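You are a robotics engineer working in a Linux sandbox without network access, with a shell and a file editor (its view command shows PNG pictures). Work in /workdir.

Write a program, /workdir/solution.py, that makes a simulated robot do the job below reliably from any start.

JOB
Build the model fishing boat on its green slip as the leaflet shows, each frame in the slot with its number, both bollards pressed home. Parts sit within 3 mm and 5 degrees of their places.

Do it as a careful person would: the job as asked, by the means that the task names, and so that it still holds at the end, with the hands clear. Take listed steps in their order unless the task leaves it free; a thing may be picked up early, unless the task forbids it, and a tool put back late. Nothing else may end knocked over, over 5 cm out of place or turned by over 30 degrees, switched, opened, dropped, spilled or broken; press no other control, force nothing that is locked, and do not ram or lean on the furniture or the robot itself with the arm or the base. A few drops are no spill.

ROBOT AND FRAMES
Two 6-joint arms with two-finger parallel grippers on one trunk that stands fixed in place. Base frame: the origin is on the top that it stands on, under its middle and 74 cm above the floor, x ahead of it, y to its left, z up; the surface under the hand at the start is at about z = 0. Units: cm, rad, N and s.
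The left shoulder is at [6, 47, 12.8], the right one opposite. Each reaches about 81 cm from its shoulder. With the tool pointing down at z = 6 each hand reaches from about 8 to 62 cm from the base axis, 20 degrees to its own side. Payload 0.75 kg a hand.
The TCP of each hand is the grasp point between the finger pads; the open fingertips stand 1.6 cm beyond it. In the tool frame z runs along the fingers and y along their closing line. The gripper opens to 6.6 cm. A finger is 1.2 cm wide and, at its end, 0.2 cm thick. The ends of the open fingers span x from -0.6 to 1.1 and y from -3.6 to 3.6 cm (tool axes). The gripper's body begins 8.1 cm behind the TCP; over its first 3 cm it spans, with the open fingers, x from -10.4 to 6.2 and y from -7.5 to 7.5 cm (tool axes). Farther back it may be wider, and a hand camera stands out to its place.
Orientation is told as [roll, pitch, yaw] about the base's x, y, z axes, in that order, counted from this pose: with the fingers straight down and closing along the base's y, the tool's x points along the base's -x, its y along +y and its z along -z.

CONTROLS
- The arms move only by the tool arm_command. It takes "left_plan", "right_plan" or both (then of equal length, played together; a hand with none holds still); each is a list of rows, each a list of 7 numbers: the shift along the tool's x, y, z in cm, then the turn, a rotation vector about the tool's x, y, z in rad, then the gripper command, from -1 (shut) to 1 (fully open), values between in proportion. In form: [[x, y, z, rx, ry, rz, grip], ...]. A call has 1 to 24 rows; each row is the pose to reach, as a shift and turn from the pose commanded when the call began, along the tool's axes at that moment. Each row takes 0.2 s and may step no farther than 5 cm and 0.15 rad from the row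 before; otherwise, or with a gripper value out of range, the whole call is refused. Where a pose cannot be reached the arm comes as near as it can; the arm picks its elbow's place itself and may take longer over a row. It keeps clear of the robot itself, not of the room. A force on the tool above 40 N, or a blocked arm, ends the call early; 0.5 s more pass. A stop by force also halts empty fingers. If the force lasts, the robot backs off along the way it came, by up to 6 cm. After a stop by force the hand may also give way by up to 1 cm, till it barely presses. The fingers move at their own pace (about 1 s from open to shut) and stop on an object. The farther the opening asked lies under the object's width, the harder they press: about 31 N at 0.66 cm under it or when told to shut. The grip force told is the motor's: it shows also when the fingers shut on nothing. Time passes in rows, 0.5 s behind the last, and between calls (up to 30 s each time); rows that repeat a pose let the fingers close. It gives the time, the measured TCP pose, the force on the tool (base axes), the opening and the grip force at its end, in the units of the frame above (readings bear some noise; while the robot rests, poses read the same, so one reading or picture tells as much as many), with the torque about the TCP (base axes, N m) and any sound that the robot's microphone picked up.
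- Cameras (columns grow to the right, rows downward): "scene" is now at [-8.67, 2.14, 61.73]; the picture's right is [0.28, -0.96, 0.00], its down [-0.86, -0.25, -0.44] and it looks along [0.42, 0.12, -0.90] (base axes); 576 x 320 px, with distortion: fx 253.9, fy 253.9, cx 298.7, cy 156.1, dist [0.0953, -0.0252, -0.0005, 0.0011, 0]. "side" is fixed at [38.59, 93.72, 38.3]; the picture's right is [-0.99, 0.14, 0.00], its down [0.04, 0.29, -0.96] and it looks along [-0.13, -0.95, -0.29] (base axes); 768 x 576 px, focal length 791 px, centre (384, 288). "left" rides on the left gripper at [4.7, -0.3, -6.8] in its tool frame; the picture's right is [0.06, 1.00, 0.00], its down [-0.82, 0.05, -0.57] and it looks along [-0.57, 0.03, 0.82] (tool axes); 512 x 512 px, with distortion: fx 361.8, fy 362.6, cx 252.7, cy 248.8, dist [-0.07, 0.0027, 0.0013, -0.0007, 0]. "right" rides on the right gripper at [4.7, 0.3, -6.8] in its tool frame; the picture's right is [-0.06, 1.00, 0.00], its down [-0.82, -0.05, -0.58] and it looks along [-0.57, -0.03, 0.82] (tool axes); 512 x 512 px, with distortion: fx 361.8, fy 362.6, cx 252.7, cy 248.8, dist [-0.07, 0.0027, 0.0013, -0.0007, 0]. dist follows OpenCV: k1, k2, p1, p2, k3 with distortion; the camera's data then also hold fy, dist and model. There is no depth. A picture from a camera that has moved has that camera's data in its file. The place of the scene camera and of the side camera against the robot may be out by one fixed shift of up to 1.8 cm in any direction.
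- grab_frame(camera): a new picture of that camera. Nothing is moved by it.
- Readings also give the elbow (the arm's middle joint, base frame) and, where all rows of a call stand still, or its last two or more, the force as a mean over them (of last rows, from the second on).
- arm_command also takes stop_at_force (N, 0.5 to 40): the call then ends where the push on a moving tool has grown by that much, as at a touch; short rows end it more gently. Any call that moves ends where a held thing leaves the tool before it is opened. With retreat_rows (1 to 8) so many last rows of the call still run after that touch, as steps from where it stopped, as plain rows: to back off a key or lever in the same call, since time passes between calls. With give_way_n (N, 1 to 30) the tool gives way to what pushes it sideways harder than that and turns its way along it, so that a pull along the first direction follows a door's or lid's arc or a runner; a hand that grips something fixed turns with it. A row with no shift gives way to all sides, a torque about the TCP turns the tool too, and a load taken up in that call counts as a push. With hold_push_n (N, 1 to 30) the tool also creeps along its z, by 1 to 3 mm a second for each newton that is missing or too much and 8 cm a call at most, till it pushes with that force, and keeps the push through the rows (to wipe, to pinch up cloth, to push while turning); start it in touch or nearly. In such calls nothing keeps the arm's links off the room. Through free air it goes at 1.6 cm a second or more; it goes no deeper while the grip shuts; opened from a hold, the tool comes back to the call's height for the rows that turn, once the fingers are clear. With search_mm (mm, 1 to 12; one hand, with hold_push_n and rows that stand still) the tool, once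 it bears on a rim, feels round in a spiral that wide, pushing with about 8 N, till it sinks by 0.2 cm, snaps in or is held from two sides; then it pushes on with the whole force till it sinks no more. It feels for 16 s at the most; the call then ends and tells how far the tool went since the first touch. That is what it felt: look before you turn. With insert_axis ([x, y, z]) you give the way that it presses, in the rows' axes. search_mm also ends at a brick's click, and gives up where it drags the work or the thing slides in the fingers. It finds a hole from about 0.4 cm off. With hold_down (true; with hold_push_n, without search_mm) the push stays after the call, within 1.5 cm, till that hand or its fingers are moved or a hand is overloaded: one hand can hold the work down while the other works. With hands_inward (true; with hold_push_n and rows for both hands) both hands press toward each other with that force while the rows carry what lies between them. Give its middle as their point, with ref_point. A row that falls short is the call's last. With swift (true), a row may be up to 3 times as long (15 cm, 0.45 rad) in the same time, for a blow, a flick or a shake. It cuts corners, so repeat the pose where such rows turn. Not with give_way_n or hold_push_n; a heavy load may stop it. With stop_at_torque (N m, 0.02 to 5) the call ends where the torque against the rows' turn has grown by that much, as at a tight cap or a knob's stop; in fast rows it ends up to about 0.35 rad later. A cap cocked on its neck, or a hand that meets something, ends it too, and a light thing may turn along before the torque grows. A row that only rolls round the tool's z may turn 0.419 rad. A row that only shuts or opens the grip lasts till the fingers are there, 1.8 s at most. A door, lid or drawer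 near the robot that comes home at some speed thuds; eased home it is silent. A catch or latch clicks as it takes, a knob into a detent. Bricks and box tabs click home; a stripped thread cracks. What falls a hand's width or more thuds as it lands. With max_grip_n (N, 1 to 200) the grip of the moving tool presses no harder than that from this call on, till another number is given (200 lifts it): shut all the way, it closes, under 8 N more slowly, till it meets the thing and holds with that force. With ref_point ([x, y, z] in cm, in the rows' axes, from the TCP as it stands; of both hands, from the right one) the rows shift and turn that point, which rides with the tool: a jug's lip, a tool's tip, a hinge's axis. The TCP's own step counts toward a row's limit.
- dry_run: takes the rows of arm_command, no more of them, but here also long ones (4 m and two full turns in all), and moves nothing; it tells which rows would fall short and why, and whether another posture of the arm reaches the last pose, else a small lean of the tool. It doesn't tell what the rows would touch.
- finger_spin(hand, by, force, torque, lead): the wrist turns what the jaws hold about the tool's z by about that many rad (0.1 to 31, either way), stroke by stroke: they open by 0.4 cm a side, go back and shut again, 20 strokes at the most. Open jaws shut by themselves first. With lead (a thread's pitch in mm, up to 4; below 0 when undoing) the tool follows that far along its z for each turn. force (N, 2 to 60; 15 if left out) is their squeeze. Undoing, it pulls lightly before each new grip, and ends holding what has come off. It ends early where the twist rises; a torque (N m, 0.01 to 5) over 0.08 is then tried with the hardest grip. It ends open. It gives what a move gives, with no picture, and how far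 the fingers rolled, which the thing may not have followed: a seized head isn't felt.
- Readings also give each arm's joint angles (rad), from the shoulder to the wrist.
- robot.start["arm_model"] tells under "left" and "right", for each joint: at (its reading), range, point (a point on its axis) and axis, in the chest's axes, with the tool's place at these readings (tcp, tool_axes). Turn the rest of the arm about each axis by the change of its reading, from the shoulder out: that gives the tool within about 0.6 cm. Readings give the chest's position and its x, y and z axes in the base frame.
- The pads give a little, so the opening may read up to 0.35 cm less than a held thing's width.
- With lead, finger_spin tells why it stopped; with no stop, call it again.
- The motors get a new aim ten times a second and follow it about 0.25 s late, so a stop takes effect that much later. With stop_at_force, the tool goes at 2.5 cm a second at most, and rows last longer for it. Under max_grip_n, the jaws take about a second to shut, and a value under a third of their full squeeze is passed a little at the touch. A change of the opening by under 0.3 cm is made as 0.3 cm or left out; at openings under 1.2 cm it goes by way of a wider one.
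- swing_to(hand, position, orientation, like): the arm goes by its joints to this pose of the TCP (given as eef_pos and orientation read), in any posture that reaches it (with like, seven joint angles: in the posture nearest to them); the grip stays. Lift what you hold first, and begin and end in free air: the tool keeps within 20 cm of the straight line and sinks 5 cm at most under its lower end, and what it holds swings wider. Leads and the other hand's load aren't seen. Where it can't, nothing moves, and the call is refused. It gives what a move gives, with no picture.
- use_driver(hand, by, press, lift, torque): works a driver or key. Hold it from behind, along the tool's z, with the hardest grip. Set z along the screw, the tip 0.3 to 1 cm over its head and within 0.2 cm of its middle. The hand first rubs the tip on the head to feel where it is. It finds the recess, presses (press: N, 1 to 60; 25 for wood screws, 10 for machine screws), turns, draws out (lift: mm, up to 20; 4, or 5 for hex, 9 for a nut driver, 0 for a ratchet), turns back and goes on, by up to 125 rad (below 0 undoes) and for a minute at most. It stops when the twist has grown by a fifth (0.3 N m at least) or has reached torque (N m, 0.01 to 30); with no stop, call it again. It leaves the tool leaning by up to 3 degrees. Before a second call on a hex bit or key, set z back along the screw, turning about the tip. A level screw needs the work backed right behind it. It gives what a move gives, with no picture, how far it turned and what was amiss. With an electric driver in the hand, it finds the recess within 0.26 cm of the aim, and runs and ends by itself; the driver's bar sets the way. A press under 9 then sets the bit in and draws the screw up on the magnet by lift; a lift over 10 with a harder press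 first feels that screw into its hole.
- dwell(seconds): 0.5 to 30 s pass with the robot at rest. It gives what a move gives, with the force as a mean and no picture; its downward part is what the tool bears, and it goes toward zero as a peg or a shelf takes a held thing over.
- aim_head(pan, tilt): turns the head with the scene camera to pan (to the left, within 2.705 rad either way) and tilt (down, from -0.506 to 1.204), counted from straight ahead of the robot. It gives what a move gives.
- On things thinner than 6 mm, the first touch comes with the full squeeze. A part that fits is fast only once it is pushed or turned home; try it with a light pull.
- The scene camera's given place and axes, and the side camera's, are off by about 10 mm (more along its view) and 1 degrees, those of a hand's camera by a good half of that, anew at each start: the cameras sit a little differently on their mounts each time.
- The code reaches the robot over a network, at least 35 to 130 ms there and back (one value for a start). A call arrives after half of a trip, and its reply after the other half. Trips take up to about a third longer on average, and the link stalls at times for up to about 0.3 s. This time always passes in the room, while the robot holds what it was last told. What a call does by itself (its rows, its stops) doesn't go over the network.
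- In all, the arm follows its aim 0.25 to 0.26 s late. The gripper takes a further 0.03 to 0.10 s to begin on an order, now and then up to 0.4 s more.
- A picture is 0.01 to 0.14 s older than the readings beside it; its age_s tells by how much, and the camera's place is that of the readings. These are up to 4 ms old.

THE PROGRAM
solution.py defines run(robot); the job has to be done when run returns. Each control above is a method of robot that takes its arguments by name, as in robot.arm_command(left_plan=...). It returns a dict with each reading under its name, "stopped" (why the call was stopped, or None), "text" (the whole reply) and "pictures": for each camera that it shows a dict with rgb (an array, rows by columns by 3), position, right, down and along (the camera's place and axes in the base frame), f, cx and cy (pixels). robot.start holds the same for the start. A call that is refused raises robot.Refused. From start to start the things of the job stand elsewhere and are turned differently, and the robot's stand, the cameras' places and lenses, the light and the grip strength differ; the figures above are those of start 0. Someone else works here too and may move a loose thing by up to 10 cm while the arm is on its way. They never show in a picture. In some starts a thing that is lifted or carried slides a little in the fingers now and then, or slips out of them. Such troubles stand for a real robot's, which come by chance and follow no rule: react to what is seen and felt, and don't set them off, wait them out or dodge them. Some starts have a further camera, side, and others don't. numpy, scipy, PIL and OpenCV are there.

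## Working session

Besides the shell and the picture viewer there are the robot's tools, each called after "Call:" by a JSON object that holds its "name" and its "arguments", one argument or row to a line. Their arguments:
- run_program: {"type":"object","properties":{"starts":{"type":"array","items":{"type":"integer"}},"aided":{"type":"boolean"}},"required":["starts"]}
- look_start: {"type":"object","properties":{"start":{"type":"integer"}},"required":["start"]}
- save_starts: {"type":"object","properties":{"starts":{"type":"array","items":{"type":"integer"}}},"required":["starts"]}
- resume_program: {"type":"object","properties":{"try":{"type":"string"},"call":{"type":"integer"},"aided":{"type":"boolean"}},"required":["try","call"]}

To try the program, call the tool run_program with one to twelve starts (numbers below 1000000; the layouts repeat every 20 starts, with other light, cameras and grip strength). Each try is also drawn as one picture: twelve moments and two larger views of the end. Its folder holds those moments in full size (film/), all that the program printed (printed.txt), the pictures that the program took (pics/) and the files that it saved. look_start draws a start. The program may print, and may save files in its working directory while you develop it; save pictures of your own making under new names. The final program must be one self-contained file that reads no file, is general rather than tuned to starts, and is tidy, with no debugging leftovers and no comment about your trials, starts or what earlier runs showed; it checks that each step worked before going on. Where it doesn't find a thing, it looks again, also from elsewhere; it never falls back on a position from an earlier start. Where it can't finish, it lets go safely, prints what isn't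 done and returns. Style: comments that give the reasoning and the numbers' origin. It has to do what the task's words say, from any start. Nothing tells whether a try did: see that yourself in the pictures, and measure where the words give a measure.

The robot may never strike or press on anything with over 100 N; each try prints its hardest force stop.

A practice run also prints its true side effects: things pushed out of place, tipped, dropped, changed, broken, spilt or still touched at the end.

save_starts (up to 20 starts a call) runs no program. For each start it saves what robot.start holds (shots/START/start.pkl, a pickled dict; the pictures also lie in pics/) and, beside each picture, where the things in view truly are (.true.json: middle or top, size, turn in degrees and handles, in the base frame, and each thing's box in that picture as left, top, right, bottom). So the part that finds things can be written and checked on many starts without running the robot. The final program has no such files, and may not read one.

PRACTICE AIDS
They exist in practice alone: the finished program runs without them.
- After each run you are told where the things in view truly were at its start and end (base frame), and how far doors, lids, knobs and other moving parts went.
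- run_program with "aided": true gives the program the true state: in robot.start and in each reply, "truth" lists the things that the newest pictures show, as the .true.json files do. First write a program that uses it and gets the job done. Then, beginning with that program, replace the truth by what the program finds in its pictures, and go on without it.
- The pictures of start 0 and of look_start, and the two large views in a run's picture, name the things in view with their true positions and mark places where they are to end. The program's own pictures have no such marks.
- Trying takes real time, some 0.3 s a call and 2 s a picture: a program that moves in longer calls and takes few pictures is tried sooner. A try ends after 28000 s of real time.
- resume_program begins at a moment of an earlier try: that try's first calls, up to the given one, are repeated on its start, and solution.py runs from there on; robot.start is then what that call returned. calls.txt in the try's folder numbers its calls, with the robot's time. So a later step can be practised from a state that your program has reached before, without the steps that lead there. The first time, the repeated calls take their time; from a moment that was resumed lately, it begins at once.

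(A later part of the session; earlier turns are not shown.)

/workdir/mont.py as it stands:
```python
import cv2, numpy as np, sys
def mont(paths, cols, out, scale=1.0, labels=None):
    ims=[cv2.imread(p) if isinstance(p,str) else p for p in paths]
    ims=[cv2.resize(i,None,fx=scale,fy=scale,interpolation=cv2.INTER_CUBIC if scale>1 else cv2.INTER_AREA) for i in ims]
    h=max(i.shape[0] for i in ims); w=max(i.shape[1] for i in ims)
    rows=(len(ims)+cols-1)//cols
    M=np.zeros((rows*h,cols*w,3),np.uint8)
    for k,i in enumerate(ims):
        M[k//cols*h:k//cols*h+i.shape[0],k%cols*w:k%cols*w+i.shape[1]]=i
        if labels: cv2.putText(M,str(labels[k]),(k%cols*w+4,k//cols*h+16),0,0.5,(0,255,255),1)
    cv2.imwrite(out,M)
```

Call:
{"name": "run_program", "arguments": {
  "starts": [160,161,162,163,164,165,166,167,168,169,170,171]
}}

```text
start 160: the program ran to its end; ended at 2067 s after 1230 calls; force stops 0; side effects: none; picture: runs/044_start160/film.png
truly, at the start (base frame, cm): boat keel middle [46.3, 4.9, 5.4], turned -90.0 degrees; red dot frame middle [25.7, 38.5, 3.5], turned 0.0 degrees; orange dot frame middle [41.3, 38.5, 3.5], turned 0.0 degrees; yellow dot frame middle [30.9, 38.5, 3.5], turned 0.0 degrees; green dot frame middle [46.5, 38.5, 3.5], turned 0.0 degrees; blue dot frame middle [36.1, 38.5, 3.5], turned 0.0 degrees; purple dot frame middle [20.5, 38.5, 3.5], turned 0.0 degrees; deck stringer middle [35.5, 25.8, 2.2], turned 0.0 degrees; deck stringer middle [35.5, 29.4, 2.2], turned 0.0 degrees; boat deck middle [36.7, 5.0, 2.7], turned -90.0 degrees; white wheelhouse middle [42.0, -19.1, 3.0], turned -109.0 degrees; wheelhouse roof middle [29.7, -28.7, 1.5], turned 3.0 degrees; hatch cover middle [50.5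, -34.6, 1.2], turned 1.0 degrees; boat funnel middle [36.8, -26.6, 3.8], turned -56.0 degrees; tall mast middle [25.0, -17.5, 7.2], turned -90.0 degrees; short mast middle [25.0, -22.5, 5.4], turned -90.0 degrees
truly, at the end (base frame, cm): boat keel middle [23.0, 5.0, 7.6], turned -90.0 degrees; red dot frame middle [23.1, 16.1, 8.1], turned -90.0 degrees; orange dot frame middle [23.1, 11.7, 8.1], turned 90.0 degrees; yellow dot frame middle [23.1, 7.3, 8.1], turned -90.0 degrees; green dot frame middle [23.1, 2.9, 8.1], turned 90.0 degrees; blue dot frame middle [23.1, -1.5, 8.1], turned -90.0 degrees; purple dot frame middle [23.0, -5.9, 8.1], turned -90.0 degrees; deck stringer middle [20.5, 7.3, 10.3], turned -90.0 degrees; deck stringer middle [25.6, 7.4, 10.3], turned -90.0 degrees; boat deck middle [23.1, 5.0, 11.6], turned -90.0 degrees; white wheelhouse middle [23.1, 10.5, 13.2], turned 90.0 degrees; wheelhouse roof middle [23.1, 10.5, 15.2], turned -90.0 degrees; hatch cover middle [23.0, 0.5, 12.3], turned 90.0 degrees; boat funnel middle [23.1, 5.2, 14.0], turned 95.0 degrees; tall mast middle [23.1, -4.1, 17.4], turned -125.0 degrees; short mast middle [23.1, 15.8, 15.6], turned 30.0 degrees
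The boat is built.

start 161: the program ran to its end; ended at 1972 s after 1184 calls; force stops 0; side effects: none; picture: runs/044_start161/film.png
truly, at the start (base frame, cm): boat keel middle [51.3, -5.1, 5.4], turned -90.0 degrees; red dot frame middle [30.7, 28.5, 3.5], turned 0.0 degrees; orange dot frame middle [46.3, 28.5, 3.5], turned 0.0 degrees; yellow dot frame middle [35.9, 28.5, 3.5], turned 0.0 degrees; green dot frame middle [51.5, 28.5, 3.5], turned 0.0 degrees; blue dot frame middle [41.1, 28.5, 3.5], turned 0.0 degrees; purple dot frame middle [25.5, 28.5, 3.5], turned 0.0 degrees; deck stringer middle [40.5, 15.8, 2.2], turned 0.0 degrees; deck stringer middle [40.5, 19.4, 2.2], turned 0.0 degrees; boat deck middle [41.7, -5.0, 2.7], turned -90.0 degrees; white wheelhouse middle [36.7, -38.8, 3.0], turned -14.0 degrees; wheelhouse roof middle [49.5, -39.6, 2.1], turned -105.0 degrees; hatch cover middle [49.2, -28.6, 1.5], turned 146.0 degrees; boat funnel middle [52.9, -46.9, 3.8], turned 30.0 degrees; tall mast middle [30.0, -27.5, 7.2], turned -90.0 degrees; short mast middle [30.0, -32.5, 5.4], turned -90.0 degrees
truly, at the end (base frame, cm): boat keel middle [28.0, -5.0, 7.6], turned -90.0 degrees; red dot frame middle [28.0, 6.1, 8.1], turned -90.0 degrees; orange dot frame middle [28.0, 1.7, 8.1], turned 90.0 degrees; yellow dot frame middle [28.0, -2.7, 8.1], turned -90.0 degrees; green dot frame middle [28.0, -7.1, 8.1], turned 89.0 degrees; blue dot frame middle [28.1, -11.5, 8.1], turned -90.0 degrees; purple dot frame middle [28.1, -15.9, 8.1], turned -90.0 degrees; deck stringer middle [25.5, -2.7, 10.3], turned -90.0 degrees; deck stringer middle [30.7, -2.8, 10.3], turned -90.0 degrees; boat deck middle [28.0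, -4.9, 11.6], turned -90.0 degrees; white wheelhouse middle [28.0, 0.5, 13.2], turned 90.0 degrees; wheelhouse roof middle [28.1, 0.5, 15.2], turned -90.0 degrees; hatch cover middle [28.1, -9.5, 12.3], turned 90.0 degrees; boat funnel middle [28.0, -4.7, 14.0], turned -13.0 degrees; tall mast middle [28.1, -14.1, 17.4], turned 123.0 degrees; short mast middle [28.0, 5.9, 15.6], turned 70.0 degrees
The boat is built.

start 162: the program ran to its end; ended at 3719 s after 1878 calls; force stops 0; side effects: none; picture: runs/044_start162/film.png
truly, at the start (base frame, cm): boat keel middle [51.3, -5.1, 5.4], turned -90.0 degrees; red dot frame middle [30.7, 28.5, 3.5], turned 0.0 degrees; orange dot frame middle [46.3, 28.5, 3.5], turned 0.0 degrees; yellow dot frame middle [35.9, 28.5, 3.5], turned 0.0 degrees; green dot frame middle [51.5, 28.5, 3.5], turned 0.0 degrees; blue dot frame middle [41.1, 28.5, 3.5], turned 0.0 degrees; purple dot frame middle [25.5, 28.5, 3.5], turned 0.0 degrees; deck stringer middle [40.5, 15.8, 2.2], turned 0.0 degrees; deck stringer middle [40.5, 19.4, 2.2], turned 0.0 degrees; boat deck middle [41.7, -5.0, 2.7], turned -90.0 degrees; white wheelhouse middle [46.8, -27.2, 3.0], turned 0.0 degrees; wheelhouse roof middle [43.9, -48.4, 1.2], turned -11.0 degrees; hatch cover middle [34.7, -32.8, 1.5], turned 83.0 degrees; boat funnel middle [52.5, -40.7, 3.8], turned 44.0 degrees; tall mast middle [30.0, -27.5, 7.2], turned -90.0 degrees; short mast middle [30.0, -32.5, 5.4], turned -90.0 degrees
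truly, at the end (base frame, cm): boat keel middle [28.0, -5.2, 7.6], turned -90.0 degrees; red dot frame middle [28.0, 5.9, 8.1], turned -90.0 degrees; orange dot frame middle [28.0, 1.5, 8.1], turned 90.0 degrees; yellow dot frame middle [28.0, -2.9, 8.1], turned -90.0 degrees; green dot frame middle [28.0, -7.3, 8.1], turned 90.0 degrees; blue dot frame middle [28.1, -11.7, 8.1], turned -90.0 degrees; purple dot frame middle [28.1, -16.1, 8.1], turned -90.0 degrees; deck stringer middle [25.4, -2.8, 10.3], turned -90.0 degrees; deck stringer middle [30.6, -2.9, 10.3], turned -90.0 degrees; boat deck middle [28.1, -5.1, 11.6], turned -90.0 degrees; white wheelhouse middle [32.5, 0.2, 13.2], turned -90.0 degrees; wheelhouse roof middle [26.4, 0.3, 12.4], turned 91.0 degrees; hatch cover middle [28.0, -9.7, 12.3], turned 90.0 degrees; boat funnel middle [28.0, -4.9, 14.0], turned -179.0 degrees; tall mast middle [28.1, -14.3, 17.4], turned 119.0 degrees; short mast middle [28.0, 5.7, 15.6], turned -161.0 degrees
The roof has left the fingers.
roof: the right arm stopped short: stopped in row 8 (right hand): the held thing left the tool; the commanded pose is now the measured one
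roof: the fingers did not shut on it
roof: the boat is not where it was
roof: the boat is not where it was
roof: the boat is not where it was
roof: the fingers did not shut on it
roof: neither hand can get at it
roof: neither hand can get at it
roof: neither hand can get at it
roof: neither hand can get at it
roof: neither hand can get at it
roof: neither hand can get at it
roof: neither hand can get at it
roof: neither hand can get at it
bollard 2: it is not where it was
bollard 2: the boat is not where it was
roof: neither hand can get at it
roof: neither hand can get at it
roof: neither hand can get at it
roof: neither hand can get at it
roof: neither hand can get at it
roof: neither hand can get at it
roof: neither hand can get at it
roof: neither hand can get at it
roof: neither hand can get at it
roof: neither hand can get at it
roof: neither hand can get at it
roof: neither hand can get at it
roof: neither hand can get at it
roof: neither hand can get at it
roof: neither hand can get at it
roof: neither hand can get at it
roof: neither hand can get at it
roof: neither hand can get at it
roof: neither hand can get at it
roof: neither hand can get at it
roof: neither hand can get at it
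roof: neither hand can get at it
roof: neither hand can get at it
roof: neither hand can get at it
roof: neither hand can get at it
roof: neither hand can get at it
roof: neither hand can get at it
roof: neither hand can get at it
Not done: roof

start 163: the program ran to its end; ended at 1889 s after 1082 calls; force stops 0; side effects: none; picture: runs/044_start163/film.png
truly, at the start (base frame, cm): boat keel middle [46.3, -10.1, 5.4], turned -90.0 degrees; red dot frame middle [25.7, 23.5, 3.5], turned 0.0 degrees; orange dot frame middle [41.3, 23.5, 3.5], turned 0.0 degrees; yellow dot frame middle [30.9, 23.5, 3.5], turned 0.0 degrees; green dot frame middle [46.5, 23.5, 3.5], turned 0.0 degrees; blue dot frame middle [36.1, 23.5, 3.5], turned 0.0 degrees; purple dot frame middle [20.5, 23.5, 3.5], turned 0.0 degrees; deck stringer middle [35.5, 10.8, 2.2], turned 0.0 degrees; deck stringer middle [35.5, 14.4, 2.2], turned 0.0 degrees; boat deck middle [36.7, -10.0, 2.7], turned -90.0 degrees; white wheelhouse middle [43.5, -34.5, 3.0], turned -90.0 degrees; wheelhouse roof middle [41.3, -49.7, 1.5], turned 90.0 degrees; hatch cover middle [31.3, -39.3, 1.5], turned 171.0 degrees; boat funnel middle [30.3, -47.1, 3.8], turned 175.0 degrees; tall mast middle [25.0, -32.5, 7.2], turned -90.0 degrees; short mast middle [25.0, -37.5, 5.4], turned -90.0 degrees
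truly, at the end (base frame, cm): boat keel middle [23.1, -10.1, 7.6], turned -90.0 degrees; red dot frame middle [23.1, 0.9, 8.1], turned -91.0 degrees; orange dot frame middle [23.1, -3.5, 8.1], turned 90.0 degrees; yellow dot frame middle [23.1, -7.8, 8.1], turned 90.0 degrees; green dot frame middle [23.1, -12.2, 8.1], turned -91.0 degrees; blue dot frame middle [23.1, -16.6, 8.1], turned -91.0 degrees; purple dot frame middle [23.1, -21.0, 8.1], turned -90.0 degrees; deck stringer middle [20.5, -7.7, 10.3], turned -90.0 degrees; deck stringer middle [25.7, -7.9, 10.3], turned -90.0 degrees; boat deck middle [23.0, -10.0, 11.6], turned -90.0 degrees; white wheelhouse middle [23.0, -4.6, 13.2], turned -90.0 degrees; wheelhouse roof middle [23.0, -4.6, 15.2], turned -90.0 degrees; hatch cover middle [23.0, -14.6, 12.3], turned 90.0 degrees; boat funnel middle [23.0, -9.8, 14.0], turned -81.0 degrees; tall mast middle [23.0, -19.2, 17.4], turned -130.0 degrees; short mast middle [23.0, 0.8, 15.6], turned 73.0 degrees
The deck has left the fingers.
deck: the right arm stopped short: stopped in row 8 (right hand): the held thing left the tool; the commanded pose is now the measured one
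The boat is built.

start 164: the program ran to its end; ended at 2000 s after 1165 calls; force stops 0; side effects: none; picture: runs/044_start164/film.png
truly, at the start (base frame, cm): boat keel middle [51.3, -10.1, 5.4], turned -90.0 degrees; red dot frame middle [30.7, 23.5, 3.5], turned 0.0 degrees; orange dot frame middle [46.3, 23.5, 3.5], turned 0.0 degrees; yellow dot frame middle [35.9, 23.5, 3.5], turned 0.0 degrees; green dot frame middle [51.5, 23.5, 3.5], turned 0.0 degrees; blue dot frame middle [41.1, 23.5, 3.5], turned 0.0 degrees; purple dot frame middle [25.5, 23.5, 3.5], turned 0.0 degrees; deck stringer middle [40.5, 10.8, 2.2], turned 0.0 degrees; deck stringer middle [40.5, 14.4, 2.2], turned 0.0 degrees; boat deck middle [41.7, -10.0, 2.7], turned -90.0 degrees; white wheelhouse middle [48.4, -36.6, 3.0], turned 98.0 degrees; wheelhouse roof middle [39.0, -43.9, 1.5], turned -112.0 degrees; hatch cover middle [51.5, -46.9, 1.8], turned 100.0 degrees; boat funnel middle [35.5, -51.4, 3.8], turned 80.0 degrees; tall mast middle [30.0, -32.5, 7.2], turned -90.0 degrees; short mast middle [30.0, -37.5, 5.4], turned -90.0 degrees
truly, at the end (base frame, cm): boat keel middle [28.1, -10.1, 7.6], turned -90.0 degrees; red dot frame middle [28.1, 1.0, 8.1], turned -90.0 degrees; orange dot frame middle [28.1, -3.4, 8.1], turned 90.0 degrees; yellow dot frame middle [28.1, -7.8, 8.1], turned 90.0 degrees; green dot frame middle [28.1, -12.2, 8.1], turned -90.0 degrees; blue dot frame middle [28.1, -16.6, 8.1], turned -90.0 degrees; purple dot frame middle [28.1, -21.0, 8.1], turned -90.0 degrees; deck stringer middle [25.5, -7.8, 10.3], turned -90.0 degrees; deck stringer middle [30.7, -7.8, 10.3], turned 90.0 degrees; boat deck middle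 [28.1, -9.9, 11.6], turned -90.0 degrees; white wheelhouse middle [28.1, -4.5, 13.2], turned 90.0 degrees; wheelhouse roof middle [28.0, -4.5, 15.2], turned -90.0 degrees; hatch cover middle [28.1, -14.5, 12.3], turned 90.0 degrees; boat funnel middle [28.1, -9.7, 14.0], turned 6.0 degrees; tall mast middle [28.1, -19.1, 17.4], turned 178.0 degrees; short mast middle [28.1, 0.9, 15.6], turned -165.0 degrees
stringer 2: it does not go down
The boat is built.

start 165: the program ran to its end; ended at 2006 s after 1140 calls; force stops 0; side effects: none; picture: runs/044_start165/film.png
truly, at the start (base frame, cm): boat keel middle [46.3, -0.1, 5.4], turned -90.0 degrees; red dot frame middle [25.7, 33.5, 3.5], turned 0.0 degrees; orange dot frame middle [41.3, 33.5, 3.5], turned 0.0 degrees; yellow dot frame middle [30.9, 33.5, 3.5], turned 0.0 degrees; green dot frame middle [46.5, 33.5, 3.5], turned 0.0 degrees; blue dot frame middle [36.1, 33.5, 3.5], turned 0.0 degrees; purple dot frame middle [20.5, 33.5, 3.5], turned 0.0 degrees; deck stringer middle [35.5, 20.8, 2.2], turned 0.0 degrees; deck stringer middle [35.5, 24.4, 2.2], turned 0.0 degrees; boat deck middle [36.7, 0.0, 2.7], turned -90.0 degrees; white wheelhouse middle [45.0, -22.7, 3.0], turned -99.0 degrees; wheelhouse roof middle [48.4, -39.5, 1.5], turned 132.0 degrees; hatch cover middle [34.5, -27.7, 1.8], turned 140.0 degrees; boat funnel middle [28.4, -37.5, 3.8], turned -1.0 degrees; tall mast middle [25.0, -22.5, 7.2], turned -90.0 degrees; short mast middle [25.0, -27.5, 5.4], turned -90.0 degrees
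truly, at the end (base frame, cm): boat keel middle [23.1, -0.1, 7.6], turned -90.0 degrees; red dot frame middle [23.1, 11.0, 8.1], turned -91.0 degrees; orange dot frame middle [23.1, 6.6, 8.1], turned -90.0 degrees; yellow dot frame middle [23.1, 2.2, 8.1], turned -90.0 degrees; green dot frame middle [23.1, -2.2, 8.1], turned 89.0 degrees; blue dot frame middle [23.1, -6.6, 8.1], turned -90.0 degrees; purple dot frame middle [23.1, -11.0, 8.1], turned 90.0 degrees; deck stringer middle [20.5, 2.1, 10.3], turned -90.0 degrees; deck stringer middle [25.7, 2.3, 10.3], turned -90.0 degrees; boat deck middle [23.1, 0.0, 11.6], turned -90.0 degrees; white wheelhouse middle [23.1, 5.4, 13.2], turned -90.0 degrees; wheelhouse roof middle [23.1, 5.4, 15.2], turned 90.0 degrees; hatch cover middle [23.1, -4.6, 12.3], turned 90.0 degrees; boat funnel middle [23.1, 0.2, 14.0], turned -66.0 degrees; tall mast middle [23.1, -9.2, 17.4], turned 137.0 degrees; short mast middle [23.1, 10.8, 15.6], turned 31.0 degrees
bollard 2: it is not where it was
bollard 2: it does not go home
The boat is built.

start 166: the program ran to its end; ended at 2146 s after 1259 calls; force stops 0; side effects: none; picture: runs/044_start166/film.png
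truly, at the start (base frame, cm): boat keel middle [51.3, -5.1, 5.4], turned -90.0 degrees; red dot frame middle [30.7, 28.5, 3.5], turned 0.0 degrees; orange dot frame middle [46.3, 28.5, 3.5], turned 0.0 degrees; yellow dot frame middle [35.9, 28.5, 3.5], turned 0.0 degrees; green dot frame middle [51.5, 28.5, 3.5], turned 0.0 degrees; blue dot frame middle [41.1, 28.5, 3.5], turned 0.0 degrees; purple dot frame middle [25.5, 28.5, 3.5], turned 0.0 degrees; deck stringer middle [40.5, 15.8, 2.2], turned 0.0 degrees; deck stringer middle [40.5, 19.4, 2.2], turned 0.0 degrees; boat deck middle [41.7, -5.0, 2.7], turned -90.0 degrees; white wheelhouse middle [50.3, -27.9, 3.0], turned -143.0 degrees; wheelhouse roof middle [54.1, -47.8, 1.3], turned 77.0 degrees; hatch cover middle [37.0, -32.4, 1.5], turned -113.0 degrees; boat funnel middle [35.9, -43.3, 3.8], turned 0.0 degrees; tall mast middle [30.0, -27.5, 7.2], turned -90.0 degrees; short mast middle [30.0, -32.5, 5.4], turned -90.0 degrees
truly, at the end (base frame, cm): boat keel middle [28.1, -5.1, 7.6], turned -90.0 degrees; red dot frame middle [28.1, 6.0, 8.1], turned -90.0 degrees; orange dot frame middle [28.1, 1.6, 8.1], turned 90.0 degrees; yellow dot frame middle [28.1, -2.8, 8.1], turned -91.0 degrees; green dot frame middle [28.1, -7.2, 8.1], turned 90.0 degrees; blue dot frame middle [28.1, -11.6, 8.1], turned -90.0 degrees; purple dot frame middle [28.1, -16.0, 8.1], turned -91.0 degrees; deck stringer middle [25.5, -2.7, 10.3], turned -90.0 degrees; deck stringer middle [30.7, -2.9, 10.3], turned -90.0 degrees; boat deck middle [28.1, -5.0, 11.6], turned -90.0 degrees; white wheelhouse middle [28.1, 0.4, 13.2], turned -90.0 degrees; wheelhouse roof middle [28.1, 0.4, 15.2], turned -90.0 degrees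; hatch cover middle [28.1, -9.6, 12.3], turned -90.0 degrees; boat funnel middle [28.1, -4.9, 14.0], turned 171.0 degrees; tall mast middle [28.1, -14.2, 17.4], turned 125.0 degrees; short mast middle [28.1, 5.8, 15.6], turned 62.0 degrees
bollard 1: it is not where it was
The boat is built.

start 167: the program ran to its end; ended at 1898 s after 1120 calls; force stops 0; side effects: none; picture: runs/044_start167/film.png
truly, at the start (base frame, cm): boat keel middle [51.3, -5.1, 5.4], turned -90.0 degrees; red dot frame middle [30.7, 28.5, 3.5], turned 0.0 degrees; orange dot frame middle [46.3, 28.5, 3.5], turned 0.0 degrees; yellow dot frame middle [35.9, 28.5, 3.5], turned 0.0 degrees; green dot frame middle [51.5, 28.5, 3.5], turned 0.0 degrees; blue dot frame middle [41.1, 28.5, 3.5], turned 0.0 degrees; purple dot frame middle [25.5, 28.5, 3.5], turned 0.0 degrees; deck stringer middle [40.5, 15.8, 2.2], turned 0.0 degrees; deck stringer middle [40.5, 19.4, 2.2], turned 0.0 degrees; boat deck middle [41.7, -5.0, 2.7], turned -90.0 degrees; white wheelhouse middle [48.5, -29.5, 3.0], turned -90.0 degrees; wheelhouse roof middle [32.7, -46.5, 1.5], turned 99.0 degrees; hatch cover middle [49.1, -42.0, 2.0], turned 11.0 degrees; boat funnel middle [34.2, -34.3, 3.8], turned 48.0 degrees; tall mast middle [30.0, -27.5, 7.2], turned -90.0 degrees; short mast middle [30.0, -32.5, 5.4], turned -90.0 degrees
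truly, at the end (base frame, cm): boat keel middle [27.9, -4.7, 7.6], turned -90.0 degrees; red dot frame middle [28.0, 6.4, 8.1], turned -90.0 degrees; orange dot frame middle [28.0, 2.0, 8.1], turned 90.0 degrees; yellow dot frame middle [27.9, -2.4, 8.1], turned -90.0 degrees; green dot frame middle [27.9, -6.8, 8.1], turned 90.0 degrees; blue dot frame middle [27.9, -11.2, 8.1], turned -90.0 degrees; purple dot frame middle [27.9, -15.6, 8.1], turned -90.0 degrees; deck stringer middle [25.4, -2.3, 10.3], turned -90.0 degrees; deck stringer middle [30.5, -2.4, 10.3], turned -90.0 degrees; boat deck middle [28.0, -4.5, 11.6], turned -90.0 degrees; white wheelhouse middle [27.9, 0.9, 13.2], turned -90.0 degrees; wheelhouse roof middle [28.0, 0.9, 15.2], turned 90.0 degrees; hatch cover middle [28.0, -9.1, 12.3], turned 90.0 degrees; boat funnel middle [28.0, -4.3, 14.0], turned -12.0 degrees; tall mast middle [28.0, -13.7, 17.4], turned -144.0 degrees; short mast middle [28.0, 6.3, 15.6], turned 31.0 degrees
The boat is built.

start 168: the program ran to its end; ended at 1766 s after 1063 calls; force stops 0; side effects: none; picture: runs/044_start168/film.png
truly, at the start (base frame, cm): boat keel middle [51.3, 4.9, 5.4], turned -90.0 degrees; red dot frame middle [30.7, 38.5, 3.5], turned 0.0 degrees; orange dot frame middle [46.3, 38.5, 3.5], turned 0.0 degrees; yellow dot frame middle [35.9, 38.5, 3.5], turned 0.0 degrees; green dot frame middle [51.5, 38.5, 3.5], turned 0.0 degrees; blue dot frame middle [41.1, 38.5, 3.5], turned 0.0 degrees; purple dot frame middle [25.5, 38.5, 3.5], turned 0.0 degrees; deck stringer middle [40.5, 25.8, 2.2], turned 0.0 degrees; deck stringer middle [40.5, 29.4, 2.2], turned 0.0 degrees; boat deck middle [41.7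, 5.0, 2.7], turned -90.0 degrees; white wheelhouse middle [48.5, -19.5, 3.0], turned -90.0 degrees; wheelhouse roof middle [39.0, -20.6, 2.1], turned -27.0 degrees; hatch cover middle [35.4, -35.5, 1.5], turned 113.0 degrees; boat funnel middle [42.7, -40.7, 1.0], turned -176.0 degrees; tall mast middle [30.0, -17.5, 7.2], turned -90.0 degrees; short mast middle [30.0, -22.5, 5.4], turned -90.0 degrees
truly, at the end (base frame, cm): boat keel middle [28.0, 4.9, 7.6], turned -90.0 degrees; red dot frame middle [28.0, 16.0, 8.1], turned -90.0 degrees; orange dot frame middle [28.0, 11.6, 8.1], turned 90.0 degrees; yellow dot frame middle [28.0, 7.2, 8.1], turned -90.0 degrees; green dot frame middle [28.0, 2.8, 8.1], turned 90.0 degrees; blue dot frame middle [28.0, -1.6, 8.1], turned -90.0 degrees; purple dot frame middle [28.0, -6.0, 8.1], turned 88.0 degrees; deck stringer middle [25.4, 7.4, 10.3], turned -90.0 degrees; deck stringer middle [30.6, 7.3, 10.3], turned -90.0 degrees; boat deck middle [28.0, 5.0, 11.6], turned -90.0 degrees; white wheelhouse middle [27.9, 10.4, 13.2], turned -90.0 degrees; wheelhouse roof middle [27.9, 10.4, 15.2], turned -90.0 degrees; hatch cover middle [28.0, 0.4, 12.3], turned -90.0 degrees; boat funnel middle [28.0, 5.2, 14.0], turned 93.0 degrees; tall mast middle [28.0, -4.2, 17.4], turned 135.0 degrees; short mast middle [27.9, 15.8, 15.6], turned -135.0 degrees
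The boat is built.

start 169: the program ran to its end; ended at 2134 s after 1287 calls; force stops 0; side effects: none; picture: runs/044_start169/film.png
truly, at the start (base frame, cm): boat keel middle [51.3, -5.1, 5.4], turned -90.0 degrees; red dot frame middle [30.7, 28.5, 3.5], turned 0.0 degrees; orange dot frame middle [46.3, 28.5, 3.5], turned 0.0 degrees; yellow dot frame middle [35.9, 28.5, 3.5], turned 0.0 degrees; green dot frame middle [51.5, 28.5, 3.5], turned 0.0 degrees; blue dot frame middle [41.1, 28.5, 3.5], turned 0.0 degrees; purple dot frame middle [25.5, 28.5, 3.5], turned 0.0 degrees; deck stringer middle [40.5, 15.8, 2.2], turned 0.0 degrees; deck stringer middle [40.5, 19.4, 2.2], turned 0.0 degrees; boat deck middle [41.7, -5.0, 2.7], turned -90.0 degrees; white wheelhouse middle [37.9, -43.1, 3.0], turned -6.0 degrees; wheelhouse roof middle [47.7, -45.7, 1.5], turned 76.0 degrees; hatch cover middle [49.1, -32.4, 1.5], turned 31.0 degrees; boat funnel middle [42.2, -37.7, 3.8], turned 74.0 degrees; tall mast middle [30.0, -27.5, 7.2], turned -90.0 degrees; short mast middle [30.0, -32.5, 5.4], turned -90.0 degrees
truly, at the end (base frame, cm): boat keel middle [27.9, -4.9, 7.6], turned -90.0 degrees; red dot frame middle [28.0, 6.3, 8.1], turned -90.0 degrees; orange dot frame middle [28.0, 1.8, 8.1], turned 90.0 degrees; yellow dot frame middle [28.0, -2.6, 8.1], turned 90.0 degrees; green dot frame middle [27.9, -6.9, 8.1], turned 90.0 degrees; blue dot frame middle [27.9, -11.3, 8.1], turned -90.0 degrees; purple dot frame middle [27.9, -15.7, 8.1], turned -90.0 degrees; deck stringer middle [25.4, -2.5, 10.3], turned -90.0 degrees; deck stringer middle [30.5, -2.7, 10.3], turned -90.0 degrees; boat deck middle [27.9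, -4.7, 11.6], turned -90.0 degrees; white wheelhouse middle [27.9, 0.7, 13.2], turned -90.0 degrees; wheelhouse roof middle [27.9, 0.7, 15.2], turned -90.0 degrees; hatch cover middle [27.9, -9.3, 12.3], turned 89.0 degrees; boat funnel middle [27.9, -4.5, 14.0], turned 40.0 degrees; tall mast middle [27.9, -13.9, 17.4], turned -134.0 degrees; short mast middle [28.0, 6.1, 15.6], turned 58.0 degrees
The boat is built.

start 170: the program ran to its end; ended at 2158 s after 1271 calls; force stops 0; side effects: none; picture: runs/044_start170/film.png
truly, at the start (base frame, cm): boat keel middle [51.3, -5.1, 5.4], turned -90.0 degrees; red dot frame middle [30.7, 28.5, 3.5], turned 0.0 degrees; orange dot frame middle [46.3, 28.5, 3.5], turned 0.0 degrees; yellow dot frame middle [35.9, 28.5, 3.5], turned 0.0 degrees; green dot frame middle [51.5, 28.5, 3.5], turned 0.0 degrees; blue dot frame middle [41.1, 28.5, 3.5], turned 0.0 degrees; purple dot frame middle [25.5, 28.5, 3.5], turned 0.0 degrees; deck stringer middle [40.5, 15.8, 2.2], turned 0.0 degrees; deck stringer middle [40.5, 19.4, 2.2], turned 0.0 degrees; boat deck middle [41.7, -5.0, 2.7], turned -90.0 degrees; white wheelhouse middle [39.5, -46.1, 3.0], turned 144.0 degrees; wheelhouse roof middle [50.8, -44.8, 1.5], turned 154.0 degrees; hatch cover middle [37.6, -32.7, 1.5], turned 2.0 degrees; boat funnel middle [49.4, -27.3, 3.8], turned 134.0 degrees; tall mast middle [30.0, -27.5, 7.2], turned -90.0 degrees; short mast middle [30.0, -32.5, 5.4], turned -90.0 degrees
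truly, at the end (base frame, cm): boat keel middle [28.1, -5.1, 7.6], turned -90.0 degrees; red dot frame middle [28.1, 6.0, 8.1], turned -90.0 degrees; orange dot frame middle [28.1, 1.6, 8.1], turned 90.0 degrees; yellow dot frame middle [28.1, -2.8, 8.1], turned -90.0 degrees; green dot frame middle [28.1, -7.2, 8.1], turned 90.0 degrees; blue dot frame middle [28.1, -11.6, 8.1], turned -90.0 degrees; purple dot frame middle [28.1, -16.0, 8.1], turned -90.0 degrees; deck stringer middle [25.5, -2.7, 10.3], turned -90.0 degrees; deck stringer middle [30.7, -2.8, 10.3], turned -90.0 degrees; boat deck middle [28.1, -5.0, 11.6], turned -90.0 degrees; white wheelhouse middle [28.1, 0.4, 13.2], turned -90.0 degrees; wheelhouse roof middle [28.1, 0.5, 15.2], turned -90.0 degrees; hatch cover middle [28.1, -9.6, 12.3], turned 90.0 degrees; boat funnel middle [28.1, -4.8, 14.0], turned -115.0 degrees; tall mast middle [28.1, -14.2, 17.4], turned 120.0 degrees; short mast middle [28.1, 5.8, 15.6], turned 50.0 degrees
The boat is built.

start 171: the program ran to its end; ended at 1991 s after 1178 calls; force stops 0; side effects: none; picture: runs/044_start171/film.png
truly, at the start (base frame, cm): boat keel middle [51.3, -5.1, 5.4], turned -90.0 degrees; red dot frame middle [30.7, 28.5, 3.5], turned 0.0 degrees; orange dot frame middle [46.3, 28.5, 3.5], turned 0.0 degrees; yellow dot frame middle [35.9, 28.5, 3.5], turned 0.0 degrees; green dot frame middle [51.5, 28.5, 3.5], turned 0.0 degrees; blue dot frame middle [41.1, 28.5, 3.5], turned 0.0 degrees; purple dot frame middle [25.5, 28.5, 3.5], turned 0.0 degrees; deck stringer middle [40.5, 15.8, 2.2], turned 0.0 degrees; deck stringer middle [40.5, 19.4, 2.2], turned 0.0 degrees; boat deck middle [41.7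, -5.0, 2.7], turned -90.0 degrees; white wheelhouse middle [40.3, -40.8, 3.0], turned -78.0 degrees; wheelhouse roof middle [53.2, -48.2, 1.1], turned 1.0 degrees; hatch cover middle [52.2, -29.8, 1.5], turned 127.0 degrees; boat funnel middle [41.7, -50.0, 1.0], turned -5.0 degrees; tall mast middle [30.0, -27.5, 7.2], turned -90.0 degrees; short mast middle [30.0, -32.5, 5.4], turned -90.0 degrees
truly, at the end (base frame, cm): boat keel middle [28.1, -5.1, 7.6], turned -90.0 degrees; red dot frame middle [28.1, 6.0, 8.1], turned -91.0 degrees; orange dot frame middle [28.1, 1.6, 8.1], turned 89.0 degrees; yellow dot frame middle [28.1, -2.8, 8.1], turned -90.0 degrees; green dot frame middle [28.1, -7.2, 8.1], turned 90.0 degrees; blue dot frame middle [28.1, -11.6, 8.1], turned -90.0 degrees; purple dot frame middle [28.1, -16.0, 8.1], turned -90.0 degrees; deck stringer middle [25.5, -2.7, 10.3], turned -90.0 degrees; deck stringer middle [30.7, -2.9, 10.3], turned 90.0 degrees; boat deck middle [28.1, -5.0, 11.6], turned -90.0 degrees; white wheelhouse middle [28.1, 0.4, 13.2], turned -90.0 degrees; wheelhouse roof middle [28.1, 0.4, 15.2], turned -90.0 degrees; hatch cover middle [28.1, -9.6, 12.3], turned 90.0 degrees; boat funnel middle [28.1, -4.8, 14.0], turned -161.0 degrees; tall mast middle [28.1, -14.2, 17.4], turned -79.0 degrees; short mast middle [28.1, 5.8, 15.6], turned 46.0 degrees
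The boat is built.
```

```bash
cd /workdir && cmp solution.py final_044.py && du -sh /workdir && ls runs/044_start162 && ls runs/044_start162/pics | wc -l && cat pm.py && ls runs/044_start162/pics | sed -n '1,6p' && grep -n "dwell" runs/044_start162/calls.txt | head
```

```text
3.1G	/workdir
calls.txt
film
film.png
pics
printed.txt
solution.py
1096
"""pm.py RUN START lo hi cols scale [step]: montage of a run's pictures by call number"""
import sys,glob,os,re
from mont import mont
run,st,lo,hi,cols,scale=sys.argv[1:7]; step=int(sys.argv[7]) if len(sys.argv)>7 else 1
fs=sorted((int(re.match(r'\d+',os.path.basename(f)).group()),f) for f in glob.glob(f'runs/{run}_start{st}/pics/*.png'))
fs=[(n,f) for n,f in fs if int(lo)<=n<=int(hi)][::step]
print([n for n,f in fs]); mont([f for n,f in fs],int(cols),'v/a.png',float(scale),[os.path.basename(f)[:-4] for n,f in fs])
000_left.json
000_left.png
000_right.json
000_right.png
000_scene.json
000_scene.png
832:832 1400.1 s dwell
916:916 1655.6 s dwell
939:939 1709.4 s dwell
```

```bash
cd /workdir && ls && cmp solution.py final_044.py && du -sh . && ls runs | tail -30 && wc -l src/*.py
```

```text
__pycache__
base0.py
batch.py
build.py
clumsy.py
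crop.py
dfit.py
dims.json
dshow.py
dv.py
e1.py
ed.py
f1.py
f2.py
ffit.py
final.py
final_044.py
fit.py
full.py
g1.py
g2.py
g3.py
hys.py
k1.py
kfit.py
lg.py
mock.py
mont.py
o
off.py
old
ortho.py
ov.py
pics
pm.py
pr.py
r1.py
r2.py
r3.py
runs
s1.py
s2.py
s3.py
sfm.py
sfm2.py
shape.py
shots
show.py
solution.py
src
src_033
src_037
src_038
src_039
src_044
st1.py
start0
t1.py
t10.py
t11.py
t2.py
t3.py
t4.py
t5.py
t6.py
t7.py
t8.py
t9.py
tq.py
tr.py
v
w1.py
w2.py
w3.py
w4.py
x1.py
x2.py
zoom.py
3.1G	.
039_start143
039_start144
039_start147
039_start148
039_start151
039_start152
039_start153
039_start154
039_start156
039_start157
040_start147
040_start157
041_start147
041_start157
042_start147
042_start157
043_start147
043_start157
044_start160
044_start161
044_start162
044_start163
044_start164
044_start165
044_start166
044_start167
044_start168
044_start169
044_start170
044_start171
   187 src/arm.py
   357 src/belief.py
   103 src/dev.py
   210 src/find.py
   122 src/grasp.py
   637 src/job.py
   148 src/kin.py
   173 src/kit.py
   158 src/mesh.py
   149 src/room.py
   334 src/scout.py
   237 src/sight.py
   134 src/stray.py
  2949 total
```

```bash
cd /workdir && cat pm.py && cat pr.py && cat lg.py && ls runs/044* | head -40
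```

```text
"""pm.py RUN START lo hi cols scale [step]: montage of a run's pictures by call number"""
import sys,glob,os,re
from mont import mont
run,st,lo,hi,cols,scale=sys.argv[1:7]; step=int(sys.argv[7]) if len(sys.argv)>7 else 1
fs=sorted((int(re.match(r'\d+',os.path.basename(f)).group()),f) for f in glob.glob(f'runs/{run}_start{st}/pics/*.png'))
fs=[(n,f) for n,f in fs if int(lo)<=n<=int(hi)][::step]
print([n for n,f in fs]); mont([f for n,f in fs],int(cols),'v/a.png',float(scale),[os.path.basename(f)[:-4] for n,f in fs])
import sys,glob,re
r=glob.glob(f'runs/{int(sys.argv[1]):03d}_start{sys.argv[2]}')[0]; L=open(r+'/printed.txt').read().split('\n')
a=next(i for i,l in enumerate(L) if re.search(sys.argv[3],l)); n=int(sys.argv[4]); skip=int(sys.argv[5]) if len(sys.argv)>5 else 0
for l in L[max(a+skip,0):a+skip+n]:
    if not re.match(r'(left|right)_',l): print(re.sub(r' +',' ',l.replace(' mm ','|').replace(' deg','').replace('finger ','f').replace('frame ','F').replace('stringer ','S'))[:170])
import sys,glob,re
for r in sorted(glob.glob(f'runs/{int(sys.argv[1]):03d}_start'+(sys.argv[2] if len(sys.argv)>2 else '*'))):
    print('==',r); out=[]
    for l in open(r+'/printed.txt'):
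        l=l.rstrip()
        if not l.strip() or l[0]==' ' and 'picture dropped' not in l or re.match('width|at grasp|in hand|plan|seated|found|CHECK|RECOVER',l): continue
        m=re.match(r'DONE (.*) \[ ?([\d.]+) +([\d.]+) *\] cpu (\d+)',l)
        out.append(f'{m[1]}✓{m[4]}' if m else '\n   '+l[:230]+'\n')
    print(' '.join(out).replace('\n \n','\n'))
runs/044_start160:
calls.txt
film
film.png
pics
printed.txt
solution.py

runs/044_start161:
calls.txt
film
film.png
pics
printed.txt
solution.py

runs/044_start162:
calls.txt
film
film.png
pics
printed.txt
solution.py

runs/044_start163:
calls.txt
film
film.png
pics
printed.txt
solution.py

runs/044_start164:
calls.txt
film
film.png
pics
printed.txt
solution.py
```

```bash
cd /workdir && cat runs/044_start162/printed.txt | head -50 && sed -n 800,945p runs/044_start162/calls.txt | cut -c1-200
```

```text
The roof has left the fingers.
roof: the right arm stopped short: stopped in row 8 (right hand): the held thing left the tool; the commanded pose is now the measured one
roof: the fingers did not shut on it
roof: the boat is not where it was
roof: the boat is not where it was
roof: the boat is not where it was
roof: the fingers did not shut on it
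roof: neither hand can get at it
roof: neither hand can get at it
roof: neither hand can get at it
roof: neither hand can get at it
roof: neither hand can get at it
roof: neither hand can get at it
roof: neither hand can get at it
roof: neither hand can get at it
bollard 2: it is not where it was
bollard 2: the boat is not where it was
roof: neither hand can get at it
roof: neither hand can get at it
roof: neither hand can get at it
roof: neither hand can get at it
roof: neither hand can get at it
roof: neither hand can get at it
roof: neither hand can get at it
roof: neither hand can get at it
roof: neither hand can get at it
roof: neither hand can get at it
roof: neither hand can get at it
roof: neither hand can get at it
roof: neither hand can get at it
roof: neither hand can get at it
roof: neither hand can get at it
roof: neither hand can get at it
roof: neither hand can get at it
roof: neither hand can get at it
roof: neither hand can get at it
roof: neither hand can get at it
roof: neither hand can get at it
roof: neither hand can get at it
roof: neither hand can get at it
roof: neither hand can get at it
roof: neither hand can get at it
roof: neither hand can get at it
roof: neither hand can get at it
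roof: neither hand can get at it
Not done: roof
800 1347.8 s grab_frame
801 1348.4 s grab_frame
802 1350.0 s arm_command
803 1351.1 s arm_command
804 1352.3 s arm_command
805 1353.8 s arm_command
806 1353.8 s grab_frame
807 1356.6 s arm_command
808 1356.6 s grab_frame
809 1359.7 s arm_command
810 1359.8 s grab_frame
811 1362.6 s arm_command
812 1363.7 s arm_command
813 1365.5 s arm_command
814 1365.6 s grab_frame
815 1366.1 s grab_frame
816 1371.1 s arm_command
817 1372.5 s arm_command
818 1377.8 s arm_command
819 1377.8 s grab_frame
820 1379.7 s arm_command
821 1379.7 s grab_frame
822 1381.2 s arm_command
823 1382.7 s arm_command
824 1384.1 s arm_command
825 1385.5 s arm_command
826 1386.4 s arm_command
827 1388.6 s arm_command
828 1388.7 s grab_frame
829 1394.3 s arm_command
830 1397.3 s arm_command
831 1398.1 s swing_to
832 1400.1 s dwell
833 1402.1 s arm_command
834 1407.6 s arm_command
835 1408.4 s swing_to
836 1409.2 s swing_to
837 1411.0 s arm_command
838 1418.3 s arm_command
839 1419.2 s arm_command
840 1419.3 s grab_frame
841 1426.5 s arm_command
842 1426.5 s grab_frame
843 1433.3 s arm_command
844 1433.3 s grab_frame
845 1439.5 s arm_command
846 1439.5 s grab_frame
847 1459.7 s arm_command
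848 1459.7 s grab_frame
849 1468.1 s arm_command
850 1468.1 s grab_frame
851 1472.4 s arm_command
852 1472.5 s grab_frame
853 1478.7 s arm_command
854 1483.8 s arm_command
855 1483.9 s grab_frame
856 1486.4 s arm_command
857 1486.4 s grab_frame
858 1488.5 s arm_command
859 1490.1 s arm_command
860 1491.8 s arm_command
861 1493.6 s arm_command
862 1496.6 s arm_command
863 1497.5 s arm_command
864 1499.3 s arm_command
865 1501.8 s arm_command
866 1506.9 s arm_command
867 1507.7 s swing_to
868 1508.5 s swing_to
869 1514.8 s arm_command
870 1514.9 s grab_frame
871 1521.9 s arm_command
872 1522.0 s grab_frame
873 1529.9 s arm_command
874 1530.0 s grab_frame
875 1539.7 s arm_command
876 1539.8 s grab_frame
877 1546.5 s arm_command
878 1546.6 s grab_frame
879 1555.0 s arm_command
880 1555.8 s arm_command
881 1555.8 s grab_frame
882 1562.3 s arm_command
883 1562.3 s grab_frame
884 1580.5 s arm_command
885 1580.5 s grab_frame
886 1587.8 s arm_command
887 1587.8 s grab_frame
888 1593.6 s arm_command
889 1593.7 s grab_frame
890 1600.4 s arm_command
891 1605.3 s arm_command
892 1605.3 s grab_frame
893 1609.4 s arm_command
894 1609.5 s grab_frame
895 1611.5 s arm_command
896 1613.0 s arm_command
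897 1614.8 s arm_command
898 1616.2 s arm_command
899 1617.5 s arm_command
900 1623.1 s arm_command
901 1624.1 s arm_command
902 1626.4 s arm_command
903 1626.5 s grab_frame
904 1631.1 s arm_command
905 1631.2 s grab_frame
906 1634.8 s arm_command
907 1640.8 s arm_command
908 1640.9 s grab_frame
909 1644.9 s arm_command
910 1646.0 s arm_command
911 1647.2 s arm_command
912 1648.4 s arm_command
913 1649.5 s arm_command
914 1650.7 s arm_command
915 1650.8 s grab_frame
916 1655.6 s dwell
917 1658.0 s arm_command
918 1662.3 s arm_command
919 1667.7 s arm_command
920 1669.1 s arm_command
921 1669.9 s swing_to
922 1670.7 s swing_to
923 1677.5 s arm_command
924 1677.5 s grab_frame
925 1679.5 s grab_frame
926 1685.6 s arm_command
927 1687.0 s arm_command
928 1687.0 s grab_frame
929 1691.5 s arm_command
930 1695.7 s arm_command
931 1695.8 s grab_frame
932 1699.0 s arm_command
933 1700.2 s arm_command
934 1701.4 s arm_command
935 1702.6 s arm_command
936 1703.7 s arm_command
937 1704.9 s arm_command
938 1704.9 s grab_frame
939 1709.4 s dwell
940 1711.8 s arm_command
941 1716.7 s arm_command
942 1722.1 s arm_command
943 1723.5 s arm_command
944 1724.3 s swing_to
945 1725.0 s swing_to
```

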